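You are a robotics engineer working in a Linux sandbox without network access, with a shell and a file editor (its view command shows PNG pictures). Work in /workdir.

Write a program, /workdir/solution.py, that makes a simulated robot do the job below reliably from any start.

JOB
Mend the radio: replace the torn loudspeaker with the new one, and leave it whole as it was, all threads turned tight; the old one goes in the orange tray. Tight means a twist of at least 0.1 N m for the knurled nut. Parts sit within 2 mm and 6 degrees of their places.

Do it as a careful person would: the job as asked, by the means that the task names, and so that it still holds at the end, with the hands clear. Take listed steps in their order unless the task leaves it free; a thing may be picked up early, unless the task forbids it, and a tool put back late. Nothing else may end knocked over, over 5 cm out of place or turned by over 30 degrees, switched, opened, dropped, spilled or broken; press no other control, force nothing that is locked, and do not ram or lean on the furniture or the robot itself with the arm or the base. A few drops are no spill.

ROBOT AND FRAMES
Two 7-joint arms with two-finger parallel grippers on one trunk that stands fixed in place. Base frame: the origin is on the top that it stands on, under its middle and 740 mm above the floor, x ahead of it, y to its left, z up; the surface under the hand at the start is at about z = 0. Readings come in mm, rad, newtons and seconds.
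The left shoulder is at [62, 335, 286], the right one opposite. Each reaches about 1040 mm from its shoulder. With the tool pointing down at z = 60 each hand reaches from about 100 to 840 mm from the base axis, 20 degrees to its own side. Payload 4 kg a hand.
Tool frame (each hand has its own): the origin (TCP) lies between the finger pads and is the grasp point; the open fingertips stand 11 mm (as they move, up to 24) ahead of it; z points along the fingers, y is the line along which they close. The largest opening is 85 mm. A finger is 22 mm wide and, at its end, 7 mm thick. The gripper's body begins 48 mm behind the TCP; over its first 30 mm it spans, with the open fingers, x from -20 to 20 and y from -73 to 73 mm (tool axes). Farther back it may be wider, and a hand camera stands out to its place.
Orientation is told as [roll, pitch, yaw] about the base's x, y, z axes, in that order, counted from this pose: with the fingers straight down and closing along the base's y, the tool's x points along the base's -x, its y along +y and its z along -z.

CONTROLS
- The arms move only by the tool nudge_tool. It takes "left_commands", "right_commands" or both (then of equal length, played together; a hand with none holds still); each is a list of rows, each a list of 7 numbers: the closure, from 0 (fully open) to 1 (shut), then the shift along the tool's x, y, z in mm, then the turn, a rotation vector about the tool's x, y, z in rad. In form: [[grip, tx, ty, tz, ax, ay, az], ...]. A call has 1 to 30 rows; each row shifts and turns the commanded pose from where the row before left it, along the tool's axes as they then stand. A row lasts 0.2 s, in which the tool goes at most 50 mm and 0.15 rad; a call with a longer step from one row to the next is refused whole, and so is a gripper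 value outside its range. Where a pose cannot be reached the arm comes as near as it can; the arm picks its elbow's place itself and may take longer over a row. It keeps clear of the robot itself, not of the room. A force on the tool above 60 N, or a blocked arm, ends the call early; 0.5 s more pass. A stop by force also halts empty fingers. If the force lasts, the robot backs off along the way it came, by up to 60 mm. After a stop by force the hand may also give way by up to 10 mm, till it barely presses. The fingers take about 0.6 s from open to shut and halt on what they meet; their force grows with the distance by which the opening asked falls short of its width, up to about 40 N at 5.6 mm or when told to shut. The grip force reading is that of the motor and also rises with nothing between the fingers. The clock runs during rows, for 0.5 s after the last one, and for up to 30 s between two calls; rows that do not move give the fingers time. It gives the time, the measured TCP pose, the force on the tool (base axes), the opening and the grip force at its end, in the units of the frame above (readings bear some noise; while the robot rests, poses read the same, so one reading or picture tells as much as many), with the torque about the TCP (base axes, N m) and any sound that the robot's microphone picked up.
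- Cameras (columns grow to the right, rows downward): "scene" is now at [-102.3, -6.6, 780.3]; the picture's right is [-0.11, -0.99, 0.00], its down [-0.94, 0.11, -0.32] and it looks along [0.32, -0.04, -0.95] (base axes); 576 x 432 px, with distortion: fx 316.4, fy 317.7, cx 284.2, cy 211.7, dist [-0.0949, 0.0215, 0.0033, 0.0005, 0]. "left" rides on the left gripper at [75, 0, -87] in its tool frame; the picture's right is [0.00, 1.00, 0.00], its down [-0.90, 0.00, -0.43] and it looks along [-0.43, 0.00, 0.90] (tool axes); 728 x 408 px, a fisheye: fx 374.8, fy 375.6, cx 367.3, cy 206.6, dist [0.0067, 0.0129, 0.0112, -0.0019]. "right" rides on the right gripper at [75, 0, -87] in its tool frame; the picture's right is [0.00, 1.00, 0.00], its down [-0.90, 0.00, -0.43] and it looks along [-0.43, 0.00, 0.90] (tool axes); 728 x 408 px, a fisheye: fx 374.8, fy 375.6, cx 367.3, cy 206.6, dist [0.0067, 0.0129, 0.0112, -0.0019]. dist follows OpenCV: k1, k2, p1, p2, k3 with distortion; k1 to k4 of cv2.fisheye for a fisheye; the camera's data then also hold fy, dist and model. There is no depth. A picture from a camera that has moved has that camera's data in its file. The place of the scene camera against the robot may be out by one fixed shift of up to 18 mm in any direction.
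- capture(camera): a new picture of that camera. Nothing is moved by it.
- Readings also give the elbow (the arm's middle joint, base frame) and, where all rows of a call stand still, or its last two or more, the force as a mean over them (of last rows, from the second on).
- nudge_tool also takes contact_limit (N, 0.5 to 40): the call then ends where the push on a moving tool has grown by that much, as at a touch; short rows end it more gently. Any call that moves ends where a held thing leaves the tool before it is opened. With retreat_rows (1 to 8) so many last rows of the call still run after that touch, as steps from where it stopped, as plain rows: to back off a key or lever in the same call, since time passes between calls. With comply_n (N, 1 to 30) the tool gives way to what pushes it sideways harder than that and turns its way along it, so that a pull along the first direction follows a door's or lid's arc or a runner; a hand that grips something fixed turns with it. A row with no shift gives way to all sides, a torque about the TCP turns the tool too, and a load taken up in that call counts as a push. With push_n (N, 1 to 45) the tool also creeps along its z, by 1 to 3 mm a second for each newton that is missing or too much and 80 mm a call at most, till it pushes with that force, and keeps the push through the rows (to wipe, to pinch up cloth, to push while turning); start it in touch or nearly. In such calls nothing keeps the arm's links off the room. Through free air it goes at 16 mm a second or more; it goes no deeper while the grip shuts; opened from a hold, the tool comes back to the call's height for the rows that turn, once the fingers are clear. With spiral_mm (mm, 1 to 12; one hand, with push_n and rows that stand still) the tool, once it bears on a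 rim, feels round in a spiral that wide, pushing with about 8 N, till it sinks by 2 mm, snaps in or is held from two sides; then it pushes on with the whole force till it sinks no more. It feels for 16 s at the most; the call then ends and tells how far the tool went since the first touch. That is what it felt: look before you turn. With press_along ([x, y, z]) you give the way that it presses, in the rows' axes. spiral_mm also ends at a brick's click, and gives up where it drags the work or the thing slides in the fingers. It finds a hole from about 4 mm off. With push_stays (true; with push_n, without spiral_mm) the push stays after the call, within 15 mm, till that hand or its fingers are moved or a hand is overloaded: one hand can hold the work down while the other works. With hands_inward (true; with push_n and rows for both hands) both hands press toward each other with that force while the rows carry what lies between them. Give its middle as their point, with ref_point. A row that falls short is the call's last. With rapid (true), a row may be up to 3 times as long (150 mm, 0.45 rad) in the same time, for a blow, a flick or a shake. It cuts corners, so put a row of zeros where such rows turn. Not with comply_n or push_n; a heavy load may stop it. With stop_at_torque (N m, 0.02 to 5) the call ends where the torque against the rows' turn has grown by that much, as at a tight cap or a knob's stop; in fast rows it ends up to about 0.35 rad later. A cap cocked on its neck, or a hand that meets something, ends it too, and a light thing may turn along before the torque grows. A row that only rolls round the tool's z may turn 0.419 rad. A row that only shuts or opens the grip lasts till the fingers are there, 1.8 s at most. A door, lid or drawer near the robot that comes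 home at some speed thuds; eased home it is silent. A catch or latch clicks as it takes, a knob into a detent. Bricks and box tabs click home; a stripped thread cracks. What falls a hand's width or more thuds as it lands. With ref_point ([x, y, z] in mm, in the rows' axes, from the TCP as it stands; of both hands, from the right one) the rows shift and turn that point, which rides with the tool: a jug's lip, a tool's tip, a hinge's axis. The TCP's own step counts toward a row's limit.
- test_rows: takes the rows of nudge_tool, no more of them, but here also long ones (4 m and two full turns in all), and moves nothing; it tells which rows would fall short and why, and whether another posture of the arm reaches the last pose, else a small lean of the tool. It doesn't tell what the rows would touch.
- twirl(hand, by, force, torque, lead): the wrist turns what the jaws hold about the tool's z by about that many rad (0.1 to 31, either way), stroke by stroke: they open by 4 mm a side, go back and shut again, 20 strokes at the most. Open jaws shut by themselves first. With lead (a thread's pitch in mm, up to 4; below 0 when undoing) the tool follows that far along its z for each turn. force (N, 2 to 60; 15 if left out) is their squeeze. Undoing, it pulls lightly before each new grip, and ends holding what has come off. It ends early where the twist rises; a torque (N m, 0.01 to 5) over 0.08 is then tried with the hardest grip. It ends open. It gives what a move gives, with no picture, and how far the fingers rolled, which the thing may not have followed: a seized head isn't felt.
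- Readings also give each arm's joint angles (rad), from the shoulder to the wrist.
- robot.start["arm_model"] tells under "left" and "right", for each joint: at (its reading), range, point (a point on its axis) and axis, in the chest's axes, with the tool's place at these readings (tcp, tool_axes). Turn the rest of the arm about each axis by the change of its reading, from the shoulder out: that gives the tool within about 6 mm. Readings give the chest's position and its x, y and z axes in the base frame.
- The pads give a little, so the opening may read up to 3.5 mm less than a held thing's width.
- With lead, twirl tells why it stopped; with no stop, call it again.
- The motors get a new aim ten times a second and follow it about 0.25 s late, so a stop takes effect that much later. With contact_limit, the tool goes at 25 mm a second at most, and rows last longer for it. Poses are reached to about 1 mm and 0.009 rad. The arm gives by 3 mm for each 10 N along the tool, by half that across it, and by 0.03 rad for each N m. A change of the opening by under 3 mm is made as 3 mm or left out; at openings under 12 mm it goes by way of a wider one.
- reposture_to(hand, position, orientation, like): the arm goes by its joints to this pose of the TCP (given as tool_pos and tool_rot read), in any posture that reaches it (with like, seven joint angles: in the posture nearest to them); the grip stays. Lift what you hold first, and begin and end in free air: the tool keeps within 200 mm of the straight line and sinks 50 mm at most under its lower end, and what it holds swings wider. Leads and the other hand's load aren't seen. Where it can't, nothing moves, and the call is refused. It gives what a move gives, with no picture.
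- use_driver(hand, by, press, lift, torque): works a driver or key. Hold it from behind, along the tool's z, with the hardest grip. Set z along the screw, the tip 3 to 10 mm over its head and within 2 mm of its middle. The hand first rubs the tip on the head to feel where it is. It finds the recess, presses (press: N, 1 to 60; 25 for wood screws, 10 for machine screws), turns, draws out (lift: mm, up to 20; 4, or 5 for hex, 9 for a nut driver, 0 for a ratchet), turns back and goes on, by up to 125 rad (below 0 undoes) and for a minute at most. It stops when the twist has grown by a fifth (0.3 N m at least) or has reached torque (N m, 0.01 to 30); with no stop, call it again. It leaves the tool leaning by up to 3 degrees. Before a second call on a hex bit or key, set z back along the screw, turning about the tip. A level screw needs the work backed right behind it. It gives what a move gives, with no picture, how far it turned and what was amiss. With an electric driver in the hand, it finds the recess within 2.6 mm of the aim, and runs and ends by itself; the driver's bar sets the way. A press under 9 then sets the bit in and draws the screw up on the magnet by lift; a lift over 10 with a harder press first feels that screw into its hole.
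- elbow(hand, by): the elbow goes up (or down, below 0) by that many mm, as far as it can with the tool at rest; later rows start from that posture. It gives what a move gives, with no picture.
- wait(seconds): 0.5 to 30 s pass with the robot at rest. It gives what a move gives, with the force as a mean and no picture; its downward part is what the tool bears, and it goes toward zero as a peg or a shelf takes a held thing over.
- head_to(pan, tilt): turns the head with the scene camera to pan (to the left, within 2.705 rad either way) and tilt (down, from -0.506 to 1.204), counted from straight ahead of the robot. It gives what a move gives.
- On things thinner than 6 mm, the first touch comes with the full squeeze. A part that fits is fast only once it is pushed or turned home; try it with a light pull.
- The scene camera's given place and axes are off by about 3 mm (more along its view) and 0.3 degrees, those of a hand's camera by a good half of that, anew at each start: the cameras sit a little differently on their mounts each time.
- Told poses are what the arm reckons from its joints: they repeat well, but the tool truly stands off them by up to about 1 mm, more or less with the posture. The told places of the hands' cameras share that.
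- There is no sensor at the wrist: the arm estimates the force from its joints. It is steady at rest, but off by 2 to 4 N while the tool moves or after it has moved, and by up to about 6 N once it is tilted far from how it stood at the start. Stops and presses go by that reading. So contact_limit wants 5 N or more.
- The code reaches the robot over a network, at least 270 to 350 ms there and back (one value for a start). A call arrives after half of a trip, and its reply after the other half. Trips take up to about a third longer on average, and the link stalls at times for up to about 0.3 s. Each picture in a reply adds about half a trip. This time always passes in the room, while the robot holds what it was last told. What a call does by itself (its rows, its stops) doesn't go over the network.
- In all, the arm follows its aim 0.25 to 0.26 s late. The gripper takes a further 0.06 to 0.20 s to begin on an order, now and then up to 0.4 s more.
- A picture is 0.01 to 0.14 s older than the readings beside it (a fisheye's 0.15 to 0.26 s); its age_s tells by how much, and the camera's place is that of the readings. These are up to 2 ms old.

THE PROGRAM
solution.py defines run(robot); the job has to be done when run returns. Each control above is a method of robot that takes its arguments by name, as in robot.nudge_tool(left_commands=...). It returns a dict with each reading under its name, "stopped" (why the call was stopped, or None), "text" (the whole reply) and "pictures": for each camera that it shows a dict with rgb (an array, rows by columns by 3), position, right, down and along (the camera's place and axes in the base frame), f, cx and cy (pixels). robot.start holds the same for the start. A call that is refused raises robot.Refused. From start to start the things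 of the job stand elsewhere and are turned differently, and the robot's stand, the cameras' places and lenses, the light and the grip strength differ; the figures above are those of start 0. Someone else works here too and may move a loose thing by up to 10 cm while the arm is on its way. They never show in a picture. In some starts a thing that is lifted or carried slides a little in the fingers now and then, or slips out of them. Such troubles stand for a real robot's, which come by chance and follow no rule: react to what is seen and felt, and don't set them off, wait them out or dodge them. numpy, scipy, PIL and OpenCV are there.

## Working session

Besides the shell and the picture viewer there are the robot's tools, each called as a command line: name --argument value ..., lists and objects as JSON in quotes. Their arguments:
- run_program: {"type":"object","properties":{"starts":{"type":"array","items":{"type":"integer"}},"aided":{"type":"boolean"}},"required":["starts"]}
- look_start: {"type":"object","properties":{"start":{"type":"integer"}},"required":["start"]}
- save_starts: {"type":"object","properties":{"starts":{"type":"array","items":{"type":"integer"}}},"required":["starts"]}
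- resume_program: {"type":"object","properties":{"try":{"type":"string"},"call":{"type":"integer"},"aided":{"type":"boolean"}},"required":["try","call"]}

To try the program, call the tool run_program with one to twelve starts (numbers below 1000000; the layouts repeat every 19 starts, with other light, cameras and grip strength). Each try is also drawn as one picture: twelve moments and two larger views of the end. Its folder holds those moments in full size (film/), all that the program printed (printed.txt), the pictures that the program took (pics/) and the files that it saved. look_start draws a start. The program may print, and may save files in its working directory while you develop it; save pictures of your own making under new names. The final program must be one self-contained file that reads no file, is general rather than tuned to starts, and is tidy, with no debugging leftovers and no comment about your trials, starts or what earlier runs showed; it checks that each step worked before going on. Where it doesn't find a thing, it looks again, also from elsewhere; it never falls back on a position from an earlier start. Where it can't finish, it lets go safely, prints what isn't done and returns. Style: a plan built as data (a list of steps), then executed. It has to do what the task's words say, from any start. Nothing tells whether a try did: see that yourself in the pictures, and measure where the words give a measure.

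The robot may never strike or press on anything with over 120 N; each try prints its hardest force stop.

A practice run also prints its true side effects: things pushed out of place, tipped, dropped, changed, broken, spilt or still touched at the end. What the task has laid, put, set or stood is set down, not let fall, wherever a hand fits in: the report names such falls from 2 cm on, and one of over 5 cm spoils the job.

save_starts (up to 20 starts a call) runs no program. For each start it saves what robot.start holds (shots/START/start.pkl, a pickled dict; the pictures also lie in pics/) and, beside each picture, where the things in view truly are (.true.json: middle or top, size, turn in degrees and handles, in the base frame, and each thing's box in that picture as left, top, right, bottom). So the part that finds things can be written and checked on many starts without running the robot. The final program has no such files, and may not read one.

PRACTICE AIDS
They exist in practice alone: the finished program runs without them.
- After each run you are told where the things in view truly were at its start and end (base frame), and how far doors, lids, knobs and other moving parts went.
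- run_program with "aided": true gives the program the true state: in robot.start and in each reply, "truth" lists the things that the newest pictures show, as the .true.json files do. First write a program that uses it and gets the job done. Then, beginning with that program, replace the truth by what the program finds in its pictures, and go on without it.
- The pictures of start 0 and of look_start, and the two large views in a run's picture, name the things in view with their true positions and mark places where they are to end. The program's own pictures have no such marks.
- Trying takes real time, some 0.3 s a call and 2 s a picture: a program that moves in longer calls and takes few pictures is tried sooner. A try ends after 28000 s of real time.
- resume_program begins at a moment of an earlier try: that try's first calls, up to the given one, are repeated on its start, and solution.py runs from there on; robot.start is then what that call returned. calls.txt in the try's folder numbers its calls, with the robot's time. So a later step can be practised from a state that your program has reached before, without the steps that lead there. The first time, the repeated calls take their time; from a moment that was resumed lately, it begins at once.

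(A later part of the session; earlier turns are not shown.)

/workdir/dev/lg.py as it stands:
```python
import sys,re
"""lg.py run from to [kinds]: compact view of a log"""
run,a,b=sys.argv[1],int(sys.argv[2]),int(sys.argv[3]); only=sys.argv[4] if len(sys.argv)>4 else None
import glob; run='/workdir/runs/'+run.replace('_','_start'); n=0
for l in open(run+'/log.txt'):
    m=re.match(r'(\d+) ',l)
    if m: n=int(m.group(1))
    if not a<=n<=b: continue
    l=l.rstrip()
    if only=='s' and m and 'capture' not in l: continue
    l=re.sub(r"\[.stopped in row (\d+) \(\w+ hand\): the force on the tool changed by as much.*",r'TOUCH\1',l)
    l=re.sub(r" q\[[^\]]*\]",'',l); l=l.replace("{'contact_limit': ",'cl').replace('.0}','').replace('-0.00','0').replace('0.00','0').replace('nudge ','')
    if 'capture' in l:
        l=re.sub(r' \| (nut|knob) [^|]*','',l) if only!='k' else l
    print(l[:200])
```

```bash
cd /workdir/dev && python3 lg.py 028_5 242 260 k | sed 's/case [^|]*| //; s/loudspeaker [^|]*|//g; s/grille[^|]*|//; s/ring [^|]*|//; s/knob [^|]*|//g' | cut -c1-190; python3 lg.py 028_5 390 400 | cut -c1-150; python3 lg.py 028_4 278 299 | cut -c1-130
```

```text
242 t762 repos r 0r  [359.5 -320.2 419.4 -0.01 0 -2.62] F[-1.6 0.8 -0.5] Mz0.07 w30.1
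243 t768 l 23r  [23.5 -195.5 65.9 0 0 -0.53] F[-0.6 0.3 1.7] Mz-0.01 w30.4
244 capture left    panel 215,-3 z22 y-90 | nut 24,-196 z0 y-6 |  nut 157,-45 z0 y1
    see volume nut r9 guess [23.5 -195.3 0.0 -0.79] -> [23.5 -194.5 0.0 -0.79] (-45.3) score 0.72 seen 1.00
245 t772 l 12r cl6 [24.2 -194.7 26.1 -0.01 0 -0.53] F[-1.0 -1.4 1.3] Mz-0.05 w30.4
246 t773 l 1r  [24.3 -194.6 26.0 -0.01 0 -0.53] F[-1.0 -1.4 1.3] Mz-0.05 w20.3
247 t776 l 10r cl16 [24.4 -194.5 66.3 -0.01 0 -0.53] F[-1.1 -0.1 0.8] Mz0.06 w0.0 ['stopped in row 10 (left hand): the held thing left the tool; the commanded pose is now the measured one']
!! While trying to set the volume nut on its shaft: the volume nut slipped out of the fingers.
248 t778 l 6r  [100.5 -75.2 240.1 -0.01 0 -0.53] F[-0.7 -0.1 0.7] Mz-0.22 w30.1
249 t782 repos l 0r  [359.8 320.3 420.4 0 0 2.62] F[-1.5 -0.7 1.0] Mz0.06 w30.1
250 t787 r 15r  [23.5 -134.5 165.2 0 0 -1.57] F[0.7 -0.2 0.2] Mz-0.07 w70.1
251 capture right   panel 215,-3 z22 y-90 | nut 24,-195 z0 y14 |  nut 157,-45 z0 y1 | knob 81,180 z0 y-90
    see volume nut r9 guess [23.7 -194.1 0.0 -0.79] -> [24.7 -194.0 0.0 -0.79] (-45.3) score 0.73 seen 1.00
252 t791 r 8r  [208.0 -221.1 240.3 0 0 -1.57] F[-1.1 -0.9 -0.7] Mz-0.02 w30.1
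253 t794 repos r 0r  [360.3 -319.7 419.9 0 0 -2.62] F[-0.5 -0.1 -0.9] Mz0.05 w30.1
254 t799 l 23r  [28.2 -195.4 63.3 0.01 0 -0.53] F[-0.5 -0.4 0.8] Mz-0.02 w30.1
!! While trying to set the volume nut on its shaft: the left hand did not get where it was sent.
255 t802 l 6r  [102.5 -74.4 240.1 -0.01 -0.01 -0.53] F[0.0 -0.8 1.8] Mz-0.06 w30.1
256 t806 repos l 0r  [360.1 320.3 419.6 0 0 2.62] F[-0.3 -1.0 0.7] Mz-0.10 w30.1
257 t812 l 23r  [24.6 -195.2 68.0 0 0 -0.53] F[-0.5 0.3 0.4] Mz0.01 w30.1
258 capture left   panel 215,-3 z22 y-90 | nut 24,-195 z0 y14 |  nut 157,-45 z0 y1 | knob 81,180 z0 y-90 
    see volume nut r9 guess [24.7 -194.0 0.0 -0.79] -> [23.7 -194.2 0.0 -0.79] (-45.3) score 0.74 seen 1.00
259 t816 l 12r cl6 [23.3 -193.5 25.7 0 0 -0.53] F[-0.3 -1.0 2.2] Mz-0.09 w30.1
260 t818 l 1r  [23.3 -193.5 25.7 0 0 -0.53] F[-0.2 -1.1 2.1] Mz-0.11 w18.9
390 t1268 l 13r  [217.3 -2.5 68.9 0 0 1.53] F[-0.1 -0.2 2.1] Mz-0.27 w70.1
391 capture left case 215,-3 z0 y-92 | loudspeaker 215,-3 z4 y21 | grille 215,-3 z28 y-93 | panel 215,-3 z22 y-92| knob 218,67 z48 y-93| knob 212,-73 
    see radio r9 guess [216.7 -3.5 0.0 -1.61] -> [214.6 -2.5 0.0 -1.61] (-92.4) score 0.69 seen 0.74
392 t1273 l 12r cl6 [213.8 -2.7 27.2 0 0 1.53] F[0.0 -1.2 2.0] Mz0.16 w70.1
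393 t1275 l 1r  [214.1 -3.0 27.4 0 0 1.53] F[-0.4 -1.1 6.6] Mz0.27 w57.9
394 t1276 l 3r cl16 [213.9 -3.3 30.7 0 0 1.52] F[0.0 -0.9 -2.7] Mz-0.05 w57.9
395 t1278 l 1r  [214.1 -3.3 27.9 0 0 1.52] F[-0.8 -0.4 -4.0] Mz0.04 w57.9
!! While trying to put the radio back in its place: the radio does not come free.
396 t1279 l 1r  [214.2 -3.4 29.2 -0.01 0 1.52] F[-0.2 0.4 1.3] Mz-0.01 w70.4
397 t1280 l 1r  [214.3 -2.9 58.5 -0.01 0 1.52] F[-0.1 -0.3 1.5] Mz-0.09 w70.4
398 t1282 l 5r  [214.2 -3.1 239.9 0 0 1.52] F[-0.7 -1.0 1.1] Mz-0.06 w30.4
399 t1285 repos l 0r  [359.6 320.1 420.3 0 0 2.62] F[1.5 -0.3 3.3] Mz-0.03 w30.4
400 t1289 l 13r  [216.4 -2.1 68.0 0 0 1.53] F[0.7 0.1 0.0] Mz0.03 w70.4
278 t905 r 24r  [218.0 -69.8 62.3 0 0 -2.34] F[-0.7 0.9 -0.1] Mz0.05 w27.9
279 t913 r 24r  [217.8 -69.6 62.4 0 0 -2.33] F[-0.6 -1.8 -0.7] Mz0.07 w27.9
280 t917 r 12r  [218.6 -69.9 62.5 0 -0.01 -2.34] F[-0.9 0.1 -0.5] Mz-0.11 w27.9
281 t928 r 30r  [218.1 -70.1 62.7 0 0 -2.33] F[-0.7 -0.8 -1.3] Mz-0.16 w27.9
282 t939 r 30r  [218.6 -70.4 61.8 0 0 -2.34] F[-0.6 -1.4 0.1] Mz-0.12 w27.9
283 t950 r 30r  [218.2 -69.4 62.0 0 -0.01 -2.34] F[-1.4 -1.7 -1.9] Mz-0.09 w27.9
284 t961 r 30r  [217.5 -69.8 63.0 0 -0.01 -2.33] F[-0.6 -0.8 -0.6] Mz-0.01 w27.9
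285 t972 r 30r  [218.3 -69.7 62.3 0 0 -2.33] F[-0.2 -1.7 -1.7] Mz-0.08 w27.9
286 t976 r 10r  [218.4 -70.1 62.4 0 0 -2.33] F[-0.1 0.0 0.1] Mz-0.04 w27.9
287 t978 r 4r  [218.0 -72.1 62.4 0.01 0 2.96] F[-1.2 -4.9 1.2] Mz0.09 w20.3
288 t979 r 1r  [217.0 -72.6 62.2 0.01 0 2.76] F[-0.7 -6.1 1.5] Mz-0.11 w19.6
289 t980 r 1r  [216.5 -72.9 62.2 0.01 0 2.57] F[-3.3 -6.3 0.0] Mz0.30 w19.2
290 t981 r 1r  [216.2 -73.3 62.2 0.01 0 2.38] F[-3.8 -7.2 1.6] Mz0.32 w19.2
291 t984 r 5r  [217.6 -69.2 62.7 0 0 -2.34] F[-0.8 -0.8 -0.8] Mz-0.15 w27.9
292 t986 r 4r  [218.2 -72.6 62.5 0.01 0 2.97] F[0.6 -6.0 1.1] Mz-0.03 w19.2
293 t987 r 1r  [217.1 -73.7 62.3 0.01 -0.01 2.78] F[-2.5 -7.1 0.5] Mz0.49 w19.6
294 t988 r 1r  [216.5 -75.1 62.4 0.01 0 2.57] F[-1.5 -9.3 2.1] Mz0.22 w19.9
295 t989 r 1r  [218.3 -73.3 61.8 0.01 0 2.37] F[-0.3 -6.5 -0.2] Mz-0.03 w0.0
296 t991 r 5r  [219.2 -65.4 63.6 0 0.01 -2.33] F[0.6 5.2 -0.1] Mz-0.27 w28.3
!! While trying to turn the tuning nut tight: the fingers have lost the tuning nut.
297 t992 l 1r  [202.5 40.7 67.2 0.12 -0.19 -2.09] F[-1.8 0.6 0.1] Mz0.05 w0.0
298 t993 r 1r  [218.1 -70.0 92.7 0 0 -2.34] F[0.4 -0.9 -1.1] Mz-0.04 w27.9
299 t995 l 5r  [234.8 101.4 239.9 0 -0.01 -2.08] F[-0.9 -0.2 0.7] Mz0.03 w30.0
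```

```bash
cd /workdir && wc -l src/*.py && cat src/a_kin.py src/b_body.py src/c_shapes.py
```

```text
  148 src/a_kin.py
   92 src/b_body.py
   97 src/c_shapes.py
  203 src/d_vision.py
  154 src/e_world.py
  413 src/f_plan.py
  138 src/g_rig.py
  619 src/h_job.py
 1864 total
import copy
import itertools
import math
from dataclasses import dataclass, replace

import cv2
import numpy as np
from scipy.ndimage import gaussian_filter1d
from scipy.spatial.transform import Rotation

HANDS = ("left", "right")
OTHER = {"left": "right", "right": "left"}
SIDE = {"left": 1, "right": -1}
DOWN = np.diag([-1.0, 1.0, -1.0])


class Trouble(Exception):
    """A step could not be done."""


# ---------------------------------------------------------------- geometry
# A pose is [x, y, z, yaw, lean_x, lean_y]: the tool points down, is turned by yaw and is then
# leant, the wrist going toward (lean_x, lean_y) by the length of that vector in rad.
# A place is [x, y, z, yaw]: the middle of an upright thing's underside, and the way of its length.

def wrap(angle, period=2 * math.pi):
    return (angle + period / 2) % period - period / 2


def heading(angle):
    return np.array([math.cos(angle), math.sin(angle)])


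def turn_z(angle):
    c, s = math.cos(angle), math.sin(angle)
    return np.array([[c, -s, 0.0], [s, c, 0.0], [0.0, 0.0, 1.0]])


def pose_of(xy, z, yaw, lean=(0.0, 0.0)):
    return np.array([xy[0], xy[1], z, yaw, lean[0], lean[1]], float)


def at_height(pose, z):
    return pose_of(pose, z, pose[3], pose[4:])


def raised(pose, by):
    return at_height(pose, pose[2] + by)


def backed(poses, by):
    """One pose or several, drawn back along the tool till they are so much higher."""
    poses = np.array(poses, float)
    back = axes_of(poses)[..., 2]
    poses[..., :3] += by * back / back[..., 2:]
    return poses


def axes_of(poses):
    """Tool axes (as columns) of one pose or of several."""
    poses = np.asarray(poses, float)
    zero = np.zeros_like(poses[..., 0])
    lean = Rotation.from_rotvec(np.stack([-poses[..., 5], poses[..., 4], zero], -1))
    yaw = Rotation.from_rotvec(np.stack([zero, zero, poses[..., 3]], -1))
    return (lean * yaw).as_matrix() @ DOWN


def pose_from(position, axes):
    back = -axes[:, 2]
    flat = math.hypot(back[0], back[1])
    lean = back[:2] * math.atan2(flat, back[2]) / max(flat, 1e-9)
    upright = Rotation.from_rotvec([lean[1], -lean[0], 0.0]).as_matrix() @ axes @ DOWN
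    return pose_of(position, position[2], math.atan2(upright[1, 0], upright[0, 0]), lean)


def between(a, b, step, turn):
    """Poses along the straight way from a (left out) to b."""
    d = b - a
    n = max(np.linalg.norm(d[:3]) / step, (abs(d[3]) + np.linalg.norm(d[4:])) / turn)
    n = max(1, math.ceil(n - 1e-9))
    return a + d * (np.arange(1, n + 1) / n)[:, None]


def tip_depth(width):
    """How far the fingertips stand ahead of the TCP at this opening."""
    return math.sqrt(57.0 ** 2 - (width / 2 - 6.0) ** 2) - 32.8


class Arm:
    """Kinematics of one arm, which spreads a motion over its joints by least squares."""

    def __init__(self, hand, model, chest):
        self.hand = hand
        self.home = np.array(model["at"], float)
        self.limits = np.array(model["range"], float)
        self.points = np.array(model["point"], float) + chest
        self.axes = np.array(model["axis"], float)
        self.axes /= np.linalg.norm(self.axes, axis=1)[:, None]
        self.tcp = np.array(model["tcp"], float) + chest
        self.tool = np.array(model["tool_axes"], float).T
        self.skew = np.array([np.cross(np.eye(3), axis) for axis in self.axes])
        self.skew2 = self.skew @ self.skew
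        self.shoulder = np.array([*self.points[0, :2], self.points[1, 2]])

    def middle_yaw(self, xy):
        """The tool's yaw over that point when the last joint is in the middle of its range."""
        return SIDE[self.hand] * math.pi + math.atan2(xy[1] - self.shoulder[1], xy[0] - self.shoulder[0])

    def yaws(self, xy, anchor, step):
        """The yaws that the wrist allows over that point, in steps from the anchor."""
        middle = self.middle_yaw(xy)
        return np.arange(anchor + math.ceil((middle - 3.0 - anchor) / step) * step, middle + 3.0, step)

    def room(self, joints):
        return np.minimum(joints - self.limits[:, 0], self.limits[:, 1] - joints)

    def forward(self, joints):
        """Joint points, joint axes, TCP and tool axes."""
        d = (joints - self.home)[:, None, None]
        turns = np.eye(3) + np.sin(d) * self.skew + (1 - np.cos(d)) * self.skew2
        chain = np.empty((8, 3, 3))
        chain[0] = np.eye(3)
        for i in range(7):
            chain[i + 1] = chain[i] @ turns[i]
        links = np.diff(np.vstack([self.points, self.tcp]), axis=0)
        points = self.points[0] + np.cumsum(np.einsum("nij,nj->ni", chain[1:], links), 0)
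        axes = np.einsum("nij,nj->ni", chain[:7], self.axes)
        return np.vstack([self.points[0], points[:6]]), axes, points[6], chain[7] @ self.tool

    def follow(self, joints, poses, room):
        """Joint angles and joint points along the poses; None where a joint nears its limit."""
        states, frames = [], []
        points, axes, tcp, tool = self.forward(joints)
        for pose, aim in zip(poses, axes_of(poses)):
            for _ in range(2):
                e = aim @ tool.T
                error = np.r_[(pose[:3] - tcp) / 1000,
                              (e[2, 1] - e[1, 2]) / 2, (e[0, 2] - e[2, 0]) / 2, (e[1, 0] - e[0, 1]) / 2]
                arms = (tcp - points) / 1000
                swing = axes[:, [1, 2, 0]] * arms[:, [2, 0, 1]] - axes[:, [2, 0, 1]] * arms[:, [1, 2, 0]]
                jacobian = np.hstack([swing, axes])
                joints = joints + jacobian @ np.linalg.solve(jacobian.T @ jacobian + 1e-6 * np.eye(6), error)
                points, axes, tcp, tool = self.forward(joints)
            if np.any(self.room(joints) < room) or np.linalg.norm(pose[:3] - tcp) > 5:
                return None
            states.append(joints)
            frames.append(points)
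        return np.array(states), np.array(frames)


# ---------------------------------------------------------------- clearances
# The robot is a cloud of spheres [x, y, z, radius]; what stands in the room is boxes and drums.

def mirrored(rows):
    return rows + [(x, -y, z, r) for x, y, z, r in rows]


def finger_spheres(width):
    y, tip = width / 2, tip_depth(width)
    rows = [(x, y + 3.8, tip - up, 4.2) for x in (-7.2, 0.0, 7.2) for up in (4.2, 11.0)]
    rows += [(x, y + 6.0, tip - up, 7.5) for x in (-5.0, 5.0) for up in (20.0, 31.0)]
    rows += [(x, y + out, tip - up, 12.0) for x in (-7.0, 7.0) for out, up in ((12.0, 46.0), (22.0, 56.0))]
    return np.array(mirrored(rows))


def palm_spheres(width):
    knuckle = 45.0 + width / 8
    rows = mirrored([(0, knuckle, -58, 20), (0, knuckle, -78, 20), (0, 24, -66, 22), (0, 20, -92, 26),
                     (54, 29, -156, 24), (20, 20, -158, 26)])
    rows += [(0, 0, -66, 22), (0, 0, -112, 39), (0, 0, -140, 41), (-36, 0, -92, 21),
             (78, 0, -98, 23), (54, 0, -110, 13), (58, 0, -158, 24)]
    rows += [(0, 0, -z, 42) for z in (175, 205, 235, 265, 295)]
    return np.array(rows, float)


def hand_spheres(width):
    return np.vstack([finger_spheres(width), palm_spheres(width)])


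def link_spheres(frames):
    """Spheres along the upper arm and the forearm, for joint points of shape (n, 7, 3)."""
    parts = []
    for a, b, count, radius in ((1, 3, 11, 52.0), (3, 5, 9, 48.0)):
        share = np.linspace(0, 1, count)[None, :, None]
        centres = frames[:, a, None] * (1 - share) + frames[:, b, None] * share
        parts.append(np.concatenate([centres, np.full((len(frames), count, 1), radius)], 2))
    return np.concatenate(parts, 1)


def carried(spheres, poses):
    """Spheres given in the tool's frame, in the base frame at each of the poses."""
    centres = np.einsum("nij,kj->nki", axes_of(poses), spheres[:, :3]) + poses[:, None, :3]
    return np.concatenate([centres, np.broadcast_to(spheres[:, 3:], centres.shape[:2] + (1,))], 2)


def rod(a, b, radius):
    count = math.ceil(math.dist(a, b) / (0.7 * radius)) + 1
    return np.c_[np.linspace(a, b, count), np.full(count, radius)]


def box(xy, yaw, length, width, bottom, top, rounding=0.0):
    """An upright box with rounded upright edges; a drum is a box that is all rounding."""
    return (xy[0], xy[1], (bottom + top) / 2, math.cos(yaw), math.sin(yaw),
            length / 2 - rounding, width / 2 - rounding, (top - bottom) / 2, rounding)


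def drum(xy, radius, bottom, top):
    return box(xy, 0.0, 2 * radius, 2 * radius, bottom, top, radius)


def corners(solid):
    x, y, z, cos, sin, *half, rounding = solid
    signs = np.array(list(itertools.product((-1, 1), repeat=3)))
    return (x, y, z) + signs * np.add(half, (rounding, rounding, 0)) @ turn_z(math.atan2(sin, cos)).T


def gap_to_boxes(spheres, boxes):
    """The least gap of each row of spheres (n, k, 4) to the boxes."""
    if not len(boxes) or not spheres.shape[1]:
        return np.full(len(spheres), np.inf)
    b = np.asarray(boxes, np.float32)
    s = spheres.astype(np.float32)[..., None]
    dx, dy = s[:, :, 0] - b[:, 0], s[:, :, 1] - b[:, 1]
    u = np.abs(dx * b[:, 3] + dy * b[:, 4]) - b[:, 5]
    v = np.abs(dy * b[:, 3] - dx * b[:, 4]) - b[:, 6]
    side = np.hypot(np.maximum(u, 0), np.maximum(v, 0)) + np.minimum(np.maximum(u, v), 0) - b[:, 8]
    up = np.abs(s[:, :, 2] - b[:, 2]) - b[:, 7]
    gap = np.hypot(np.maximum(side, 0), np.maximum(up, 0)) + np.minimum(np.maximum(side, up), 0)
    return (gap - s[:, :, 3]).min((1, 2))


def gap_to_spheres(spheres, others):
    a, b = spheres.astype(np.float32), others.astype(np.float32)
    square = (a[..., :3] ** 2).sum(-1)[..., None] + (b[:, :3] ** 2).sum(-1) - 2 * a[..., :3] @ b[:, :3].T
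    return (np.sqrt(np.maximum(square, 0)) - a[..., 3:] - b[:, 3]).min((1, 2))


MAST = np.vstack([rod((0, 0, 110), (-150, 0, 760), 22), [(-130, 0, 800, 75)]])
STAND = [drum((0, 0), 52, 0, 62), box((0, 0), 0, 176, 60, 66, 112, 8), box((-45, 0), 0, 90, 60, 66, 150, 8),
         *[drum((60, 330 * side), radius, z, 286) for side in SIDE.values() for radius, z in ((48, 0), (58, 85))]]


# ---------------------------------------------------------------- what the things look like
# An outline is rows of [x, y, z, nx, ny, contrast, side]: points on a thing's edges with their
# outward normals. The contrast is 1 where the inside is brighter, -1 where it is darker and 0 where
# it may be either. Some edges show only on the side that is near to the camera, or far from it.

NEAR, FAR = 1, -1


def edge(a, b, normal, contrast=0, side=0, step=5.0):
    count = max(2, round(math.dist(a, b) / step))
    share = (np.arange(count)[:, None] + 0.5) / count
    points = np.array(a, float) * (1 - share) + np.array(b, float) * share
    return np.c_[points, np.tile([*normal, contrast, side], (count, 1))]


def circle(radius, z, contrast=0, side=0, x=0.0, count=32):
    angles = np.arange(count) * 2 * math.pi / count
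    normals = np.c_[np.cos(angles), np.sin(angles)]
    return np.c_[normals * radius + (x, 0), np.full(count, z), normals, np.tile([contrast, side], (count, 1))]


def rectangle(length, width, z, contrast=0, side=0, x=0.0, y=0.0, corner=1.0, step=5.0):
    a, b = length / 2, width / 2
    rows = [edge((corner - a, s * b, z), (a - corner, s * b, z), (0, s), contrast, side, step) for s in (-1, 1)]
    rows += [edge((s * a, corner - b, z), (s * a, b - corner, z), (s, 0), contrast, side, step / 2) for s in (-1, 1)]
    return np.vstack(rows) + (x, y, 0, 0, 0, 0, 0)


def placed(outline, place):
    turn = turn_z(place[3])
    return np.c_[outline[:, :3] @ turn.T + place[:3], outline[:, 3:5] @ turn[:2, :2].T, outline[:, 5:]]


def ear(end):
    return np.vstack([edge((end * 28, s * 6.15, 3.8), (end * 37.5, s * 6.15, 3.8), (0, s), step=1.6) for s in (-1, 1)]
                     + [edge((end * 39.1, -4.5, 4), (end * 39.1, 4.5, 4), (end, 0), step=1.2),
                        circle(2.1, 4, -1, x=end * 33, count=12)])


@dataclass(frozen=True, eq=False)
class Thing:
    name: str
    length: float
    width: float          # what the fingers close on
    height: float
    corner: float         # radius of its corners, seen from above
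    outline: np.ndarray
    period: float = 0.0   # the turn after which it looks the same; 0 if it is round
    keyed: bool = False   # whether it has to go back turned as it was
    end: int = 0          # the shaft that it belongs on
    seat: float = 0.0     # height of its underside in the radio
    entry: float = 0.0    # height of its underside where it may first touch on its way in
    bite: float = 0.0     # height of the fingertips above its underside in a grip
    sure: float = 0.55    # the least score of a sighting that is believed wherever it lies
    tint: tuple = ()      # the range of its colour's warmth against the table's, if it is told by that


SHAFTS = {-1: "volume", 1: "tuning"}
SHAFT, SHAFT_TOP = 70.0, 58.0
THREAD_TOP, THREAD_PITCH = 42.0, 1.0
PANEL_TOP, KNOB_TOP = 36.0, 64.0
TRAY_FLOOR = 4.0
LEAFLET_LEAN = 157.0

KNOBS = {end: Thing(f"{name} knob", 24, 24, 16, 12, np.vstack([
    circle(8.1, 16, 1), circle(11.7, 14.3, side=FAR, count=24), circle(11.6, 0, side=NEAR, count=24)]),
    keyed=True, end=end, seat=48, entry=SHAFT_TOP, bite=2.5, sure=0.42) for end, name in SHAFTS.items()}
NUTS = {end: Thing(f"{name} nut", 20.6, 19.4, 8, 9.7, np.vstack([
    circle(9.4, 8.3), circle(4.45, 8.3, count=16), circle(9.5, 0, side=NEAR, count=16)]),
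    end=end, seat=PANEL_TOP, entry=SHAFT_TOP, bite=1.8, sure=0.44) for end, name in SHAFTS.items()}
PANEL = Thing("front panel", 190, 58, 14, 9, np.vstack([
    rectangle(190, 58, 14, corner=10), circle(21.3, 14, -1, count=24),
    rectangle(26.8, 46.2, 14, -1, x=40.9, step=4)]), 2 * math.pi, True, seat=22, entry=SHAFT_TOP - 10, bite=3.0)
RING = Thing("clamp ring with the grille", 78, 50.4, 12, 22, np.vstack([
    ear(-1), ear(1), circle(24.9, 6, side=FAR, count=24), circle(19.9, 12.3, side=NEAR, count=24)]),
    math.pi, True, seat=27, entry=36, bite=-1.1)
OLD_SPEAKER, NEW_SPEAKER = (Thing(f"{age} loudspeaker", 46, 46, 23, 23, np.vstack([
    circle(19.8, 23, -1, count=48), circle(23, 23, side=FAR, count=32)]), seat=4, entry=16, bite=18.5, sure=0.42)
    for age in ("torn", "new"))
RADIO = Thing("radio", 190, 58, 39, 9, np.vstack([
    rectangle(190, 58, 21.8, corner=10, step=8), rectangle(190, 58, 0, side=NEAR, corner=10, step=12),
    rectangle(185.7, 53.7, 21.8, -1, corner=10, step=10), rectangle(20.3, 22.4, 20, 1, x=50, y=-2, step=3),
    edge((-40, -20, 5.6), (-40, 20, 5.6), (1, 0), step=2),
    *[circle(radius, z, x=end * SHAFT, count=count) for end in SHAFTS for radius, z, count in ((8.15, 34, 28), (1.9, 58, 8))]]),
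    2 * math.pi, True, bite=9.0)
SOCKET = np.vstack([circle(15, 10.5, count=24), *[rectangle(7.7, 3.6, 13, 1, x=end * 19, corner=0.3, step=2) for end in SHAFTS]])
TRAY = Thing("orange tray", 110, 90, 26, 8, np.vstack([
    rectangle(110, 90, 25.6, side=FAR, corner=8), rectangle(109.5, 89.5, 3, side=NEAR, corner=8)]),
    math.pi, sure=0.42, tint=(0.45, 9.0))
TRAY_RIM = rectangle(104.4, 84.4, 25.6, -1, corner=8)
LEAFLET = Thing("leaflet", 420, 195, 265, 0, np.vstack([
    edge((-205, 0, 0), (205, 0, 0), (0, -1), step=12),
    edge((-205, LEAFLET_LEAN, 265), (205, LEAFLET_LEAN, 265), (0, 1), step=24),
    *[edge((s * 210, LEAFLET_LEAN * k - 5, 265 * k), (s * 210, LEAFLET_LEAN * k + 5, 265 * k), (s, 0))
      for s in (-1, 1) for k in np.linspace(0.05, 0.95, 8)]]), 2 * math.pi, tint=(0.045, 0.4))
```

```bash
cd /workdir && cat src/d_vision.py src/e_world.py
```

```text
# ---------------------------------------------------------------- seeing

@dataclass
class Sighting:
    place: np.ndarray
    score: float = 0.0    # share of the edges in view that the picture bears out
    seen: float = 0.0     # share of the edges that are in view


def weakest_share(normals, part, whole):
    """The share that some edges have of others, in the direction that they fix the least."""
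    part, whole = (normals.T * weights @ normals for weights in (part, whole))
    return float(np.linalg.eigvals(np.linalg.solve(whole + 0.01 * np.eye(2), part)).real.min())


class View:
    """A picture with its camera, and the part of it that is not hidden."""

    def __init__(self, picture, shift):
        self.picture, self.on_hand = picture, picture["model"] == "fisheye"
        self.rgb = picture["rgb"].astype(np.float32)
        self.origin = np.array(picture["position"], float) + shift
        self.axes = np.array([picture["right"], picture["down"], picture["along"]], float).T
        self.clear = np.zeros(self.rgb.shape[:2], np.uint8)
        self.clear[3:-3, 3:-3] = 1

    def project(self, points):
        p, k = self.picture, self.picture["dist"]
        x, y, z = np.moveaxis((points - self.origin) @ self.axes, -1, 0)
        if self.on_hand:
            r = np.hypot(x, y) + 1e-9
            t = np.minimum(np.arctan2(r, z), 1.6)
            s = t * (1 + k[0] * t ** 2 + k[1] * t ** 4 + k[2] * t ** 6 + k[3] * t ** 8) / r
            u, v = x * s, y * s
        else:
            z = np.maximum(z, np.hypot(x, y) / 1.8 + 1e-9)
            a, b = x / z, y / z
            r2 = a * a + b * b
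            s = 1 + k[0] * r2 + k[1] * r2 ** 2 + k[4] * r2 ** 3
            u = a * s + 2 * k[2] * a * b + k[3] * (r2 + 2 * a * a)
            v = b * s + k[2] * (r2 + 2 * b * b) + 2 * k[3] * a * b
        return np.stack([p["cx"] + p["f"] * u, p["cy"] + p["fy"] * v], -1).astype(np.float32)

    def sample(self, image, points, how=cv2.INTER_LINEAR):
        """The image's values at a table of points."""
        return cv2.remap(image, self.project(points), None, how)

    def grain(self, point):
        """The size of a pixel at that point, in mm."""
        return np.linalg.norm(point - self.origin) / self.picture["f"]

    def hiding(self, spheres=(), hulls=()):
        """A copy of the view that is blind behind these spheres and convex bodies."""
        view = copy.copy(self)
        view.clear = self.clear.copy()
        shapes = [np.concatenate([np.linspace(a, b, 6) for a, b in itertools.combinations(h, 2)]) for h in hulls]
        for *centre, radius in spheres:
            ray = centre - self.origin
            distance = np.linalg.norm(ray)
            if distance > radius + 12 and ray @ self.axes[:, 2] > 0:
                u = np.cross(ray, self.axes[:, 0] + self.axes[:, 1] / 3)
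                u /= np.linalg.norm(u)
                rim = RIM @ [u, np.cross(ray / distance, u)]
                shapes.append(centre + rim * radius / math.sqrt(1 - (radius / distance) ** 2))
        for points in shapes:
            ahead = points[(points - self.origin) @ self.axes[:, 2] > 0]
            if len(ahead) > 2:
                cv2.fillConvexPoly(view.clear, cv2.convexHull(self.project(ahead).round().astype(np.int32)), 0)
        return view

    def tinted(self, low, high):
        """A copy of the view in which what is well lit and by so much warmer than the table is white."""
        red, green, blue = np.moveaxis(np.log(cv2.GaussianBlur(self.rgb, (0, 0), 0.8) + 8), -1, 0)
        grid = np.stack(np.meshgrid(np.arange(-50, 230, 5.0), np.arange(-280, 280, 5.0), [0.0]), -1)[:, :, 0]
        clear = self.sample(self.clear, grid, cv2.INTER_NEAREST) > 0
        light, warmth = (image - np.median(self.sample(image, grid)[clear]) for image in (green, red - blue))
        soft = 0.03 + abs(low) / 2
        match = np.clip(np.minimum(warmth - low, high - warmth) / soft + 0.5, 0, 1) * np.clip(4 * light + 4, 0, 1)
        match = cv2.morphologyEx(match, cv2.MORPH_OPEN, np.ones((3, 3), np.uint8))
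        match = cv2.morphologyEx(match, cv2.MORPH_CLOSE, cv2.getStructuringElement(cv2.MORPH_ELLIPSE, (7, 7)))
        view = copy.copy(self)
        view.rgb = np.dstack([60 + 180 * match] * 3).astype(np.float32)
        return view

    def visible(self, outline):
        """Which of the edges face the camera, and which of these are in view."""
        toward = np.sum((self.origin - outline[:, :3])[:, :2] * outline[:, 3:5], 1)
        facing = outline[:, 6] * (toward - 15) >= 0
        return facing, facing & (self.sample(self.clear, outline[None, :, :3], cv2.INTER_NEAREST)[0] > 0)

    def edge_fields(self, image, centre, z, cell, half):
        """How edges lie in the picture as seen from above at height z: two signed and two unsigned fields."""
        steps = np.arange(-half, half + 1) * cell
        grid = np.stack([*np.meshgrid(centre[0] + steps, centre[1] + steps, indexing="ij"),
                         np.full((len(steps),) * 2, z)], -1)
        flat = self.sample(image, grid)
        clear = cv2.erode(self.sample(self.clear, grid, cv2.INTER_NEAREST), np.ones((3, 3), np.uint8))
        gx, gy = (cv2.Sobel(flat, -1, *order, scale=1 / 8) * clear[..., None] for order in ((0, 1), (1, 0)))
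        xx, yy, xy = (gx * gx).mean(2), (gy * gy).mean(2), (gx * gy).mean(2)
        power = xx + yy + 0.035 ** 2
        size = np.sqrt(power)
        return [gx.mean(2) / size, gy.mean(2) / size, (xx - yy) / power, 2 * xy / power, clear.astype(np.float32)]

    def search(self, outline, place, reach, yaws):
        """The few places within reach of that one where the outline matches best."""
        radius = np.hypot(outline[:, 0], outline[:, 1]).max()
        grain = self.grain(place[:3])
        cell = max(1.2 * grain, radius / 90, reach / 130)
        span = math.ceil(reach / cell)
        half = span + math.ceil(radius / cell) + 1
        image = np.log(cv2.GaussianBlur(self.rgb, (0, 0), 0.6 * cell / grain) + 14)
        fields = {z: self.edge_fields(image, place, place[2] + z, cell, half) for z in np.unique(outline[:, 2])}
        best = np.full((2 * span + 1,) * 2, -1.0, np.float32)
        best_yaw = np.zeros(best.shape)
        for yaw in yaws:
            facing = self.visible(placed(outline, (*place[:3], yaw)))[0]
            total, seen = np.zeros_like(best), np.zeros_like(best)
            for x, y, z, nx, ny, contrast, _ in placed(outline[facing], (0, 0, 0, yaw)).tolist():
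                i, j = half - span + round(x / cell), half - span + round(y / cell)
                gx, gy, along, across, clear = (f[i:i + len(best), j:j + len(best)] for f in fields[z])
                if contrast:
                    total -= contrast * nx * gx + contrast * ny * gy
                else:
                    total += (nx * nx - ny * ny) * along + 2 * nx * ny * across
                seen += clear
            total /= np.maximum(seen, 0.6 * facing.sum(), dtype=np.float32)
            best_yaw[total > best] = yaw
            best = np.maximum(best, total)
        places = []
        while len(places) < 5 and best.max() > 0.1:
            i, j = np.unravel_index(best.argmax(), best.shape)
            places.append(np.array([place[0] + (i - span) * cell, place[1] + (j - span) * cell,
                                    place[2], best_yaw[i, j]]))
            cv2.circle(best, (int(j), int(i)), max(3, round(min(radius, reach) / 4 / cell)), -1.0, -1)
        return places

    def edge_offsets(self, rows, grain, window):
        """For each edge, how far along its normal the picture shows it, and how clearly (0 to 1)."""
        step = grain / 2
        t = np.arange(-round(window / step) - 4, round(window / step) + 5) * step
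        normal = np.c_[rows[:, 3:5], np.zeros(len(rows))]
        line = rows[:, None, :3] + normal[:, None] * t[None, :, None]
        aside = np.cross(normal, (0, 0, grain))[:, None]
        left, middle, right = (gaussian_filter1d(self.sample(self.rgb, line + s * aside, cv2.INTER_CUBIC), 1.1, 1)
                               for s in (-1, 0, 1))
        profile = (left + middle + right) / 3
        slope = 2 * np.gradient(profile, axis=1)
        strength = np.where(rows[:, 5:6] == 0, np.sqrt((slope ** 2).mean(2)), -rows[:, 5:6] * slope.mean(2))
        before, here, after = strength[:, 3:-5], strength[:, 4:-4], strength[:, 5:-3]
        peaks = np.where((here >= before) & (here > after), np.maximum(here, 0), 0)
        pick = np.arange(len(rows)), (np.sqrt(peaks) * np.exp(-(t[4:-4] / window) ** 2)).argmax(1)
        bend = np.minimum(before[pick] - 2 * here[pick] + after[pick], -1e-6)
        offset = t[4:-4][pick[1]] + step * np.clip((before[pick] - after[pick]) / (2 * bend), -0.5, 0.5)
        sideways = np.sqrt((((right - left) / 2) ** 2).mean(2))[:, 4:-4][pick]
        noise = 1.5 + 0.02 * profile.mean(2)[:, 4:-4][pick]
        return offset, peaks[pick] ** 2 / (peaks[pick] ** 2 + 2 * sideways ** 2 + noise ** 2)

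    def fit(self, outline, place, turns=True, give=0.0):
        """Pull the outline onto the picture's edges; its height may give by about so many mm."""
        place, level = np.array(place, float), place[2]
        grain = self.grain(place[:3] + (0, 0, np.median(outline[:, 2])))
        stiffness = np.diag([0.02, 0.02, 1 / (give ** 2 + 1e-9), 0.02 if turns else 1e12])
        for pixels in (5, 4, 3, 2.5, 2.5):
            whole = placed(outline, place)
            facing, seen = self.visible(whole)
            if seen.sum() < 8:
                return Sighting(place)
            rows = whole[seen]
            offset, clarity = self.edge_offsets(rows, grain, pixels * grain)
            lever, ray, normals = rows[:, :2] - place[:2], rows[:, :3] - self.origin, rows[:, 3:5]
            effect = np.c_[normals, np.sum(ray[:, :2] * normals, 1) / -ray[:, 2],
                           lever[:, 0] * normals[:, 1] - lever[:, 1] * normals[:, 0]]
            change, pull = np.zeros(4), stiffness[2] * (level - place[2])
            for scale in (pixels / 2, pixels / 4, 0.6, 0.6):
                weight = clarity / (1 + ((offset - effect @ change) / (scale * grain)) ** 2)
                change = np.linalg.solve(effect.T * weight @ effect + stiffness, effect.T * weight @ offset + pull)
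            place += change * (1, 1, give > 0, turns)
        support = clarity * np.exp(-((offset - effect @ change) / (0.25 + grain)) ** 2)
        return Sighting(place, weakest_share(normals, support, 1.0), weakest_share(whole[:, 3:5], seen, facing))

    def best_match(self, thing, outline, place, reach, twist):
        """The most convincing fit of the outline within that reach and twist of the place."""
        view, pattern, by_tint = self, outline, thing.tint and not self.on_hand
        if by_tint:
            view, pattern = self.tinted(*thing.tint), thing.outline * (1, 1, 1, 1, 1, 0, 1) + (0, 0, 0, 0, 0, 1, 0)
        twist = min(twist, thing.period / 2)
        steps = math.ceil(twist * thing.length / 2 / max(2.5 * self.grain(place[:3]), reach / 40))
        yaws = place[3] + np.linspace(-twist, twist, 2 * steps + 1)
        give = 2.0 if self.on_hand and thing.period else 0.0
        fits = [self.fit(outline, guess, thing.period > 0, give) for guess in view.search(pattern, place, reach, yaws)]
        fits = [replace(fit, place=np.r_[fit.place[:2], place[2], fit.place[3]]) for fit in fits
                if abs(fit.place[2] - place[2]) < 2.5 + 2 * give]
        for fit in fits if by_tint else ():
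            points = placed(outline, fit.place)[None, :, :3]
            points = 0.8 * points + 0.2 * points.mean(1)
            inside = self.sample(view.rgb, points)[self.sample(self.clear, points, cv2.INTER_NEAREST) > 0]
            fit.score *= np.sum(inside > 110) / max(inside.size, 1)
        return max(fits, key=lambda fit: fit.score * min(1.0, fit.seen / 0.5), default=Sighting(place))


RIM = np.array([heading(a) for a in np.arange(14) * 2 * math.pi / 14])


# ---------------------------------------------------------------- where the things are

GAPE = 12.0   # by how much the fingers open wider than what they take or leave
FINGER_WIDTH = 22.0


def solids_of(thing, place):
    solids = [box(place, place[3], thing.length, thing.width, place[2], place[2] + thing.height, thing.corner)]
    if thing is RADIO:
        solids += [drum(place[:2] + heading(place[3]) * end * SHAFT, 12, 0, KNOB_TOP) for end in SHAFTS]
    return solids


def spheres_of(thing):
    """Spheres round the thing's sides, in its own frame."""
    radius = min(thing.height / 2, 20.0)
    a, b = thing.length / 2 - radius, thing.width / 2 - radius
    ring = [(a, b, radius), (-a, b, radius), (-a, -b, radius), (a, -b, radius)]
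    centres = np.vstack([rod(ring[i - 1], ring[i], 1.6 * radius)[1:, :3] for i in range(4)])
    knobs = [(end * SHAFT, 0, KNOB_TOP - 6, 6) for end in SHAFTS if thing is RADIO]
    return np.vstack([np.c_[centres, np.full(len(centres), radius)], *knobs])


def in_frame_of(place, points):
    return (np.asarray(points)[..., :3] - place[:3]) @ turn_z(place[3])


def gap_to_leaflet(spheres, place):
    """The leaflet is a wedge: its place is the middle of its foot, and it leans back toward its own y."""
    along, back, up = np.moveaxis(in_frame_of(place, spheres), -1, 0)
    ahead = (up * LEAFLET_LEAN - back * LEAFLET.height) / math.hypot(LEAFLET_LEAN, LEAFLET.height)
    across = np.max([ahead, -back, back - LEAFLET.width, up - LEAFLET.height], 0)
    beside = np.abs(along) - LEAFLET.length / 2
    gap = np.hypot(np.maximum(across, 0), np.maximum(beside, 0)) + np.minimum(np.maximum(across, beside), 0)
    return (gap - spheres[..., 3]).min(1)


def apart(thing, a, b):
    """How far the thing's farthest point is from one of two places to the other."""
    return math.dist(a[:2], b[:2]) + (abs(wrap(a[3] - b[3])) * thing.length / 2 if thing.period else 0)


@dataclass(frozen=True)
class World:
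    """What is known of the things."""
    places: dict         # of those that stand loose, and spots booked for those that are fitted
    fitted: frozenset    # the parts that sit in the radio
    span: tuple = ()     # from which x to which the table reaches

    def seat(self, part):
        radio = self.places[RADIO]
        return np.array([*(radio[:2] + heading(radio[3]) * part.end * SHAFT), part.seat, radio[3]])

    def place(self, thing):
        return self.seat(thing) if thing in self.fitted else self.places[thing]

    def lifting(self, thing):
        places = {other: place for other, place in self.places.items() if other is not thing}
        return replace(self, places=places, fitted=self.fitted - {thing})

    def setting(self, thing, place):
        return replace(self, places={**self.places, thing: np.array(place, float)}, fitted=self.fitted - {thing})

    def booking(self, part, place):
        return replace(self, places={**self.places, part: place})

    def unbooked(self):
        return replace(self, places={thing: place for thing, place in self.places.items() if thing not in self.fitted})

    def fitting(self, part):
        return replace(self.lifting(part), fitted=self.fitted | {part})

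    def bearer(self, place):
        """The radio or the tray, if the place is in or on it."""
        for thing in (RADIO, TRAY):
            if thing in self.places and place[2] > 1:
                along, across, _ = np.abs(in_frame_of(self.places[thing], place))
                if along < thing.length / 2 and across < thing.width / 2:
                    return thing
        return None

    def solids(self, without=()):
        if LEAFLET not in self.places:
            return [box((0, 0), 0, 2000, 2000, 0, LEAFLET.height + 20)]
        return [solid for thing, place in self.places.items() if thing not in (LEAFLET, *without)
                for solid in solids_of(thing, place)]

    def hulls(self, without=()):
        """Corners of the loose things, which may hide others."""
        hulls = [corners(solid) for thing, place in self.unbooked().places.items()
                 if thing not in (LEAFLET, *without) for solid in solids_of(thing, place)]
        if LEAFLET in self.places and LEAFLET not in without:
            hulls.append(placed(LEAFLET.outline, self.places[LEAFLET])[:, :3][::4])
        return hulls

    def outline(self, thing):
        """The edges that the thing shows; those of the radio depend on what sits in it."""
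        if thing is not RADIO:
            return np.vstack([TRAY.outline, TRAY_RIM]) if thing is TRAY else thing.outline
        if PANEL not in self.fitted:
            return RADIO.outline if self.fitted & {OLD_SPEAKER, NEW_SPEAKER} else np.vstack([RADIO.outline, SOCKET])
        tops = [part for end in SHAFTS for part in [part for part in (KNOBS[end], NUTS[end]) if part in self.fitted][:1]]
        return np.vstack([placed(part.outline, (part.end * SHAFT, 0, part.seat, 0)) for part in (PANEL, *tops)])


@dataclass(frozen=True, eq=False)
class Hold:
    """How a thing sits in a hand that is tilted about the line along which its fingers close."""
    thing: Thing
    offset: np.ndarray   # of the thing's place from the TCP, in axes that turn with the tool's yaw
    turn: float = 0.0    # the tool's yaw less the thing's
    tilt: float = 0.0

    @staticmethod
    def meant(thing, tilt=0.0, shift=0.0, turn=0.0):
        """The hold with that tilt, and with the thing's middle that far along the pads."""
        depth = tip_depth(thing.width)
        bite = max(thing.bite, min(thing.bite, 2.0) + FINGER_WIDTH / 2 * abs(math.sin(tilt)))
        shift += math.copysign(6.0, tilt) * (bite > thing.bite)
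        offset = np.array([shift - depth * math.sin(tilt), 0, -bite - depth * math.cos(tilt)])
        return Hold(thing, offset, turn, tilt)

    def seen(self, place, pose):
        """The hold as it is when the thing stands at that place with the tool at that pose."""
        return replace(self, offset=in_frame_of(pose, place), turn=pose[3] - place[3])

    def place(self, pose):
        return np.array([*(pose[:3] + turn_z(pose[3]) @ self.offset), pose[3] - self.turn])

    def pose(self, place, yaw):
        x, y, z = place[:3] - turn_z(yaw) @ self.offset
        return pose_of((x, y), z, yaw, self.tilt * heading(yaw))

    def spheres(self):
        """The thing's spheres in the tool's frame."""
        spheres = spheres_of(self.thing)
        centres = spheres[:, :3] @ turn_z(-self.turn if self.thing.period else 0).T + self.offset
        return np.c_[centres @ axes_of(pose_of((0, 0), 0, 0, (self.tilt, 0))), spheres[:, 3]]

    def empty(self):
        return hand_spheres(self.thing.width + GAPE)

    def body(self):
        return np.vstack([self.empty(), self.spheres()])


def holds_for(thing):
    """The ways to hold the thing, the plainest first."""
    tilts = np.arange(-3, 4) * 0.15 if thing in (RADIO, PANEL) else np.arange(-5, 6) * 0.15
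    shifts = (0, 20, -20, 40, -40, 60, -60, 75, -75) if thing in (RADIO, PANEL) else (0,)
    styles = sorted(itertools.product(tilts, shifts), key=lambda style: 100 * abs(style[0]) + abs(style[1]))
    return [Hold.meant(thing, *style) for style in styles]
```

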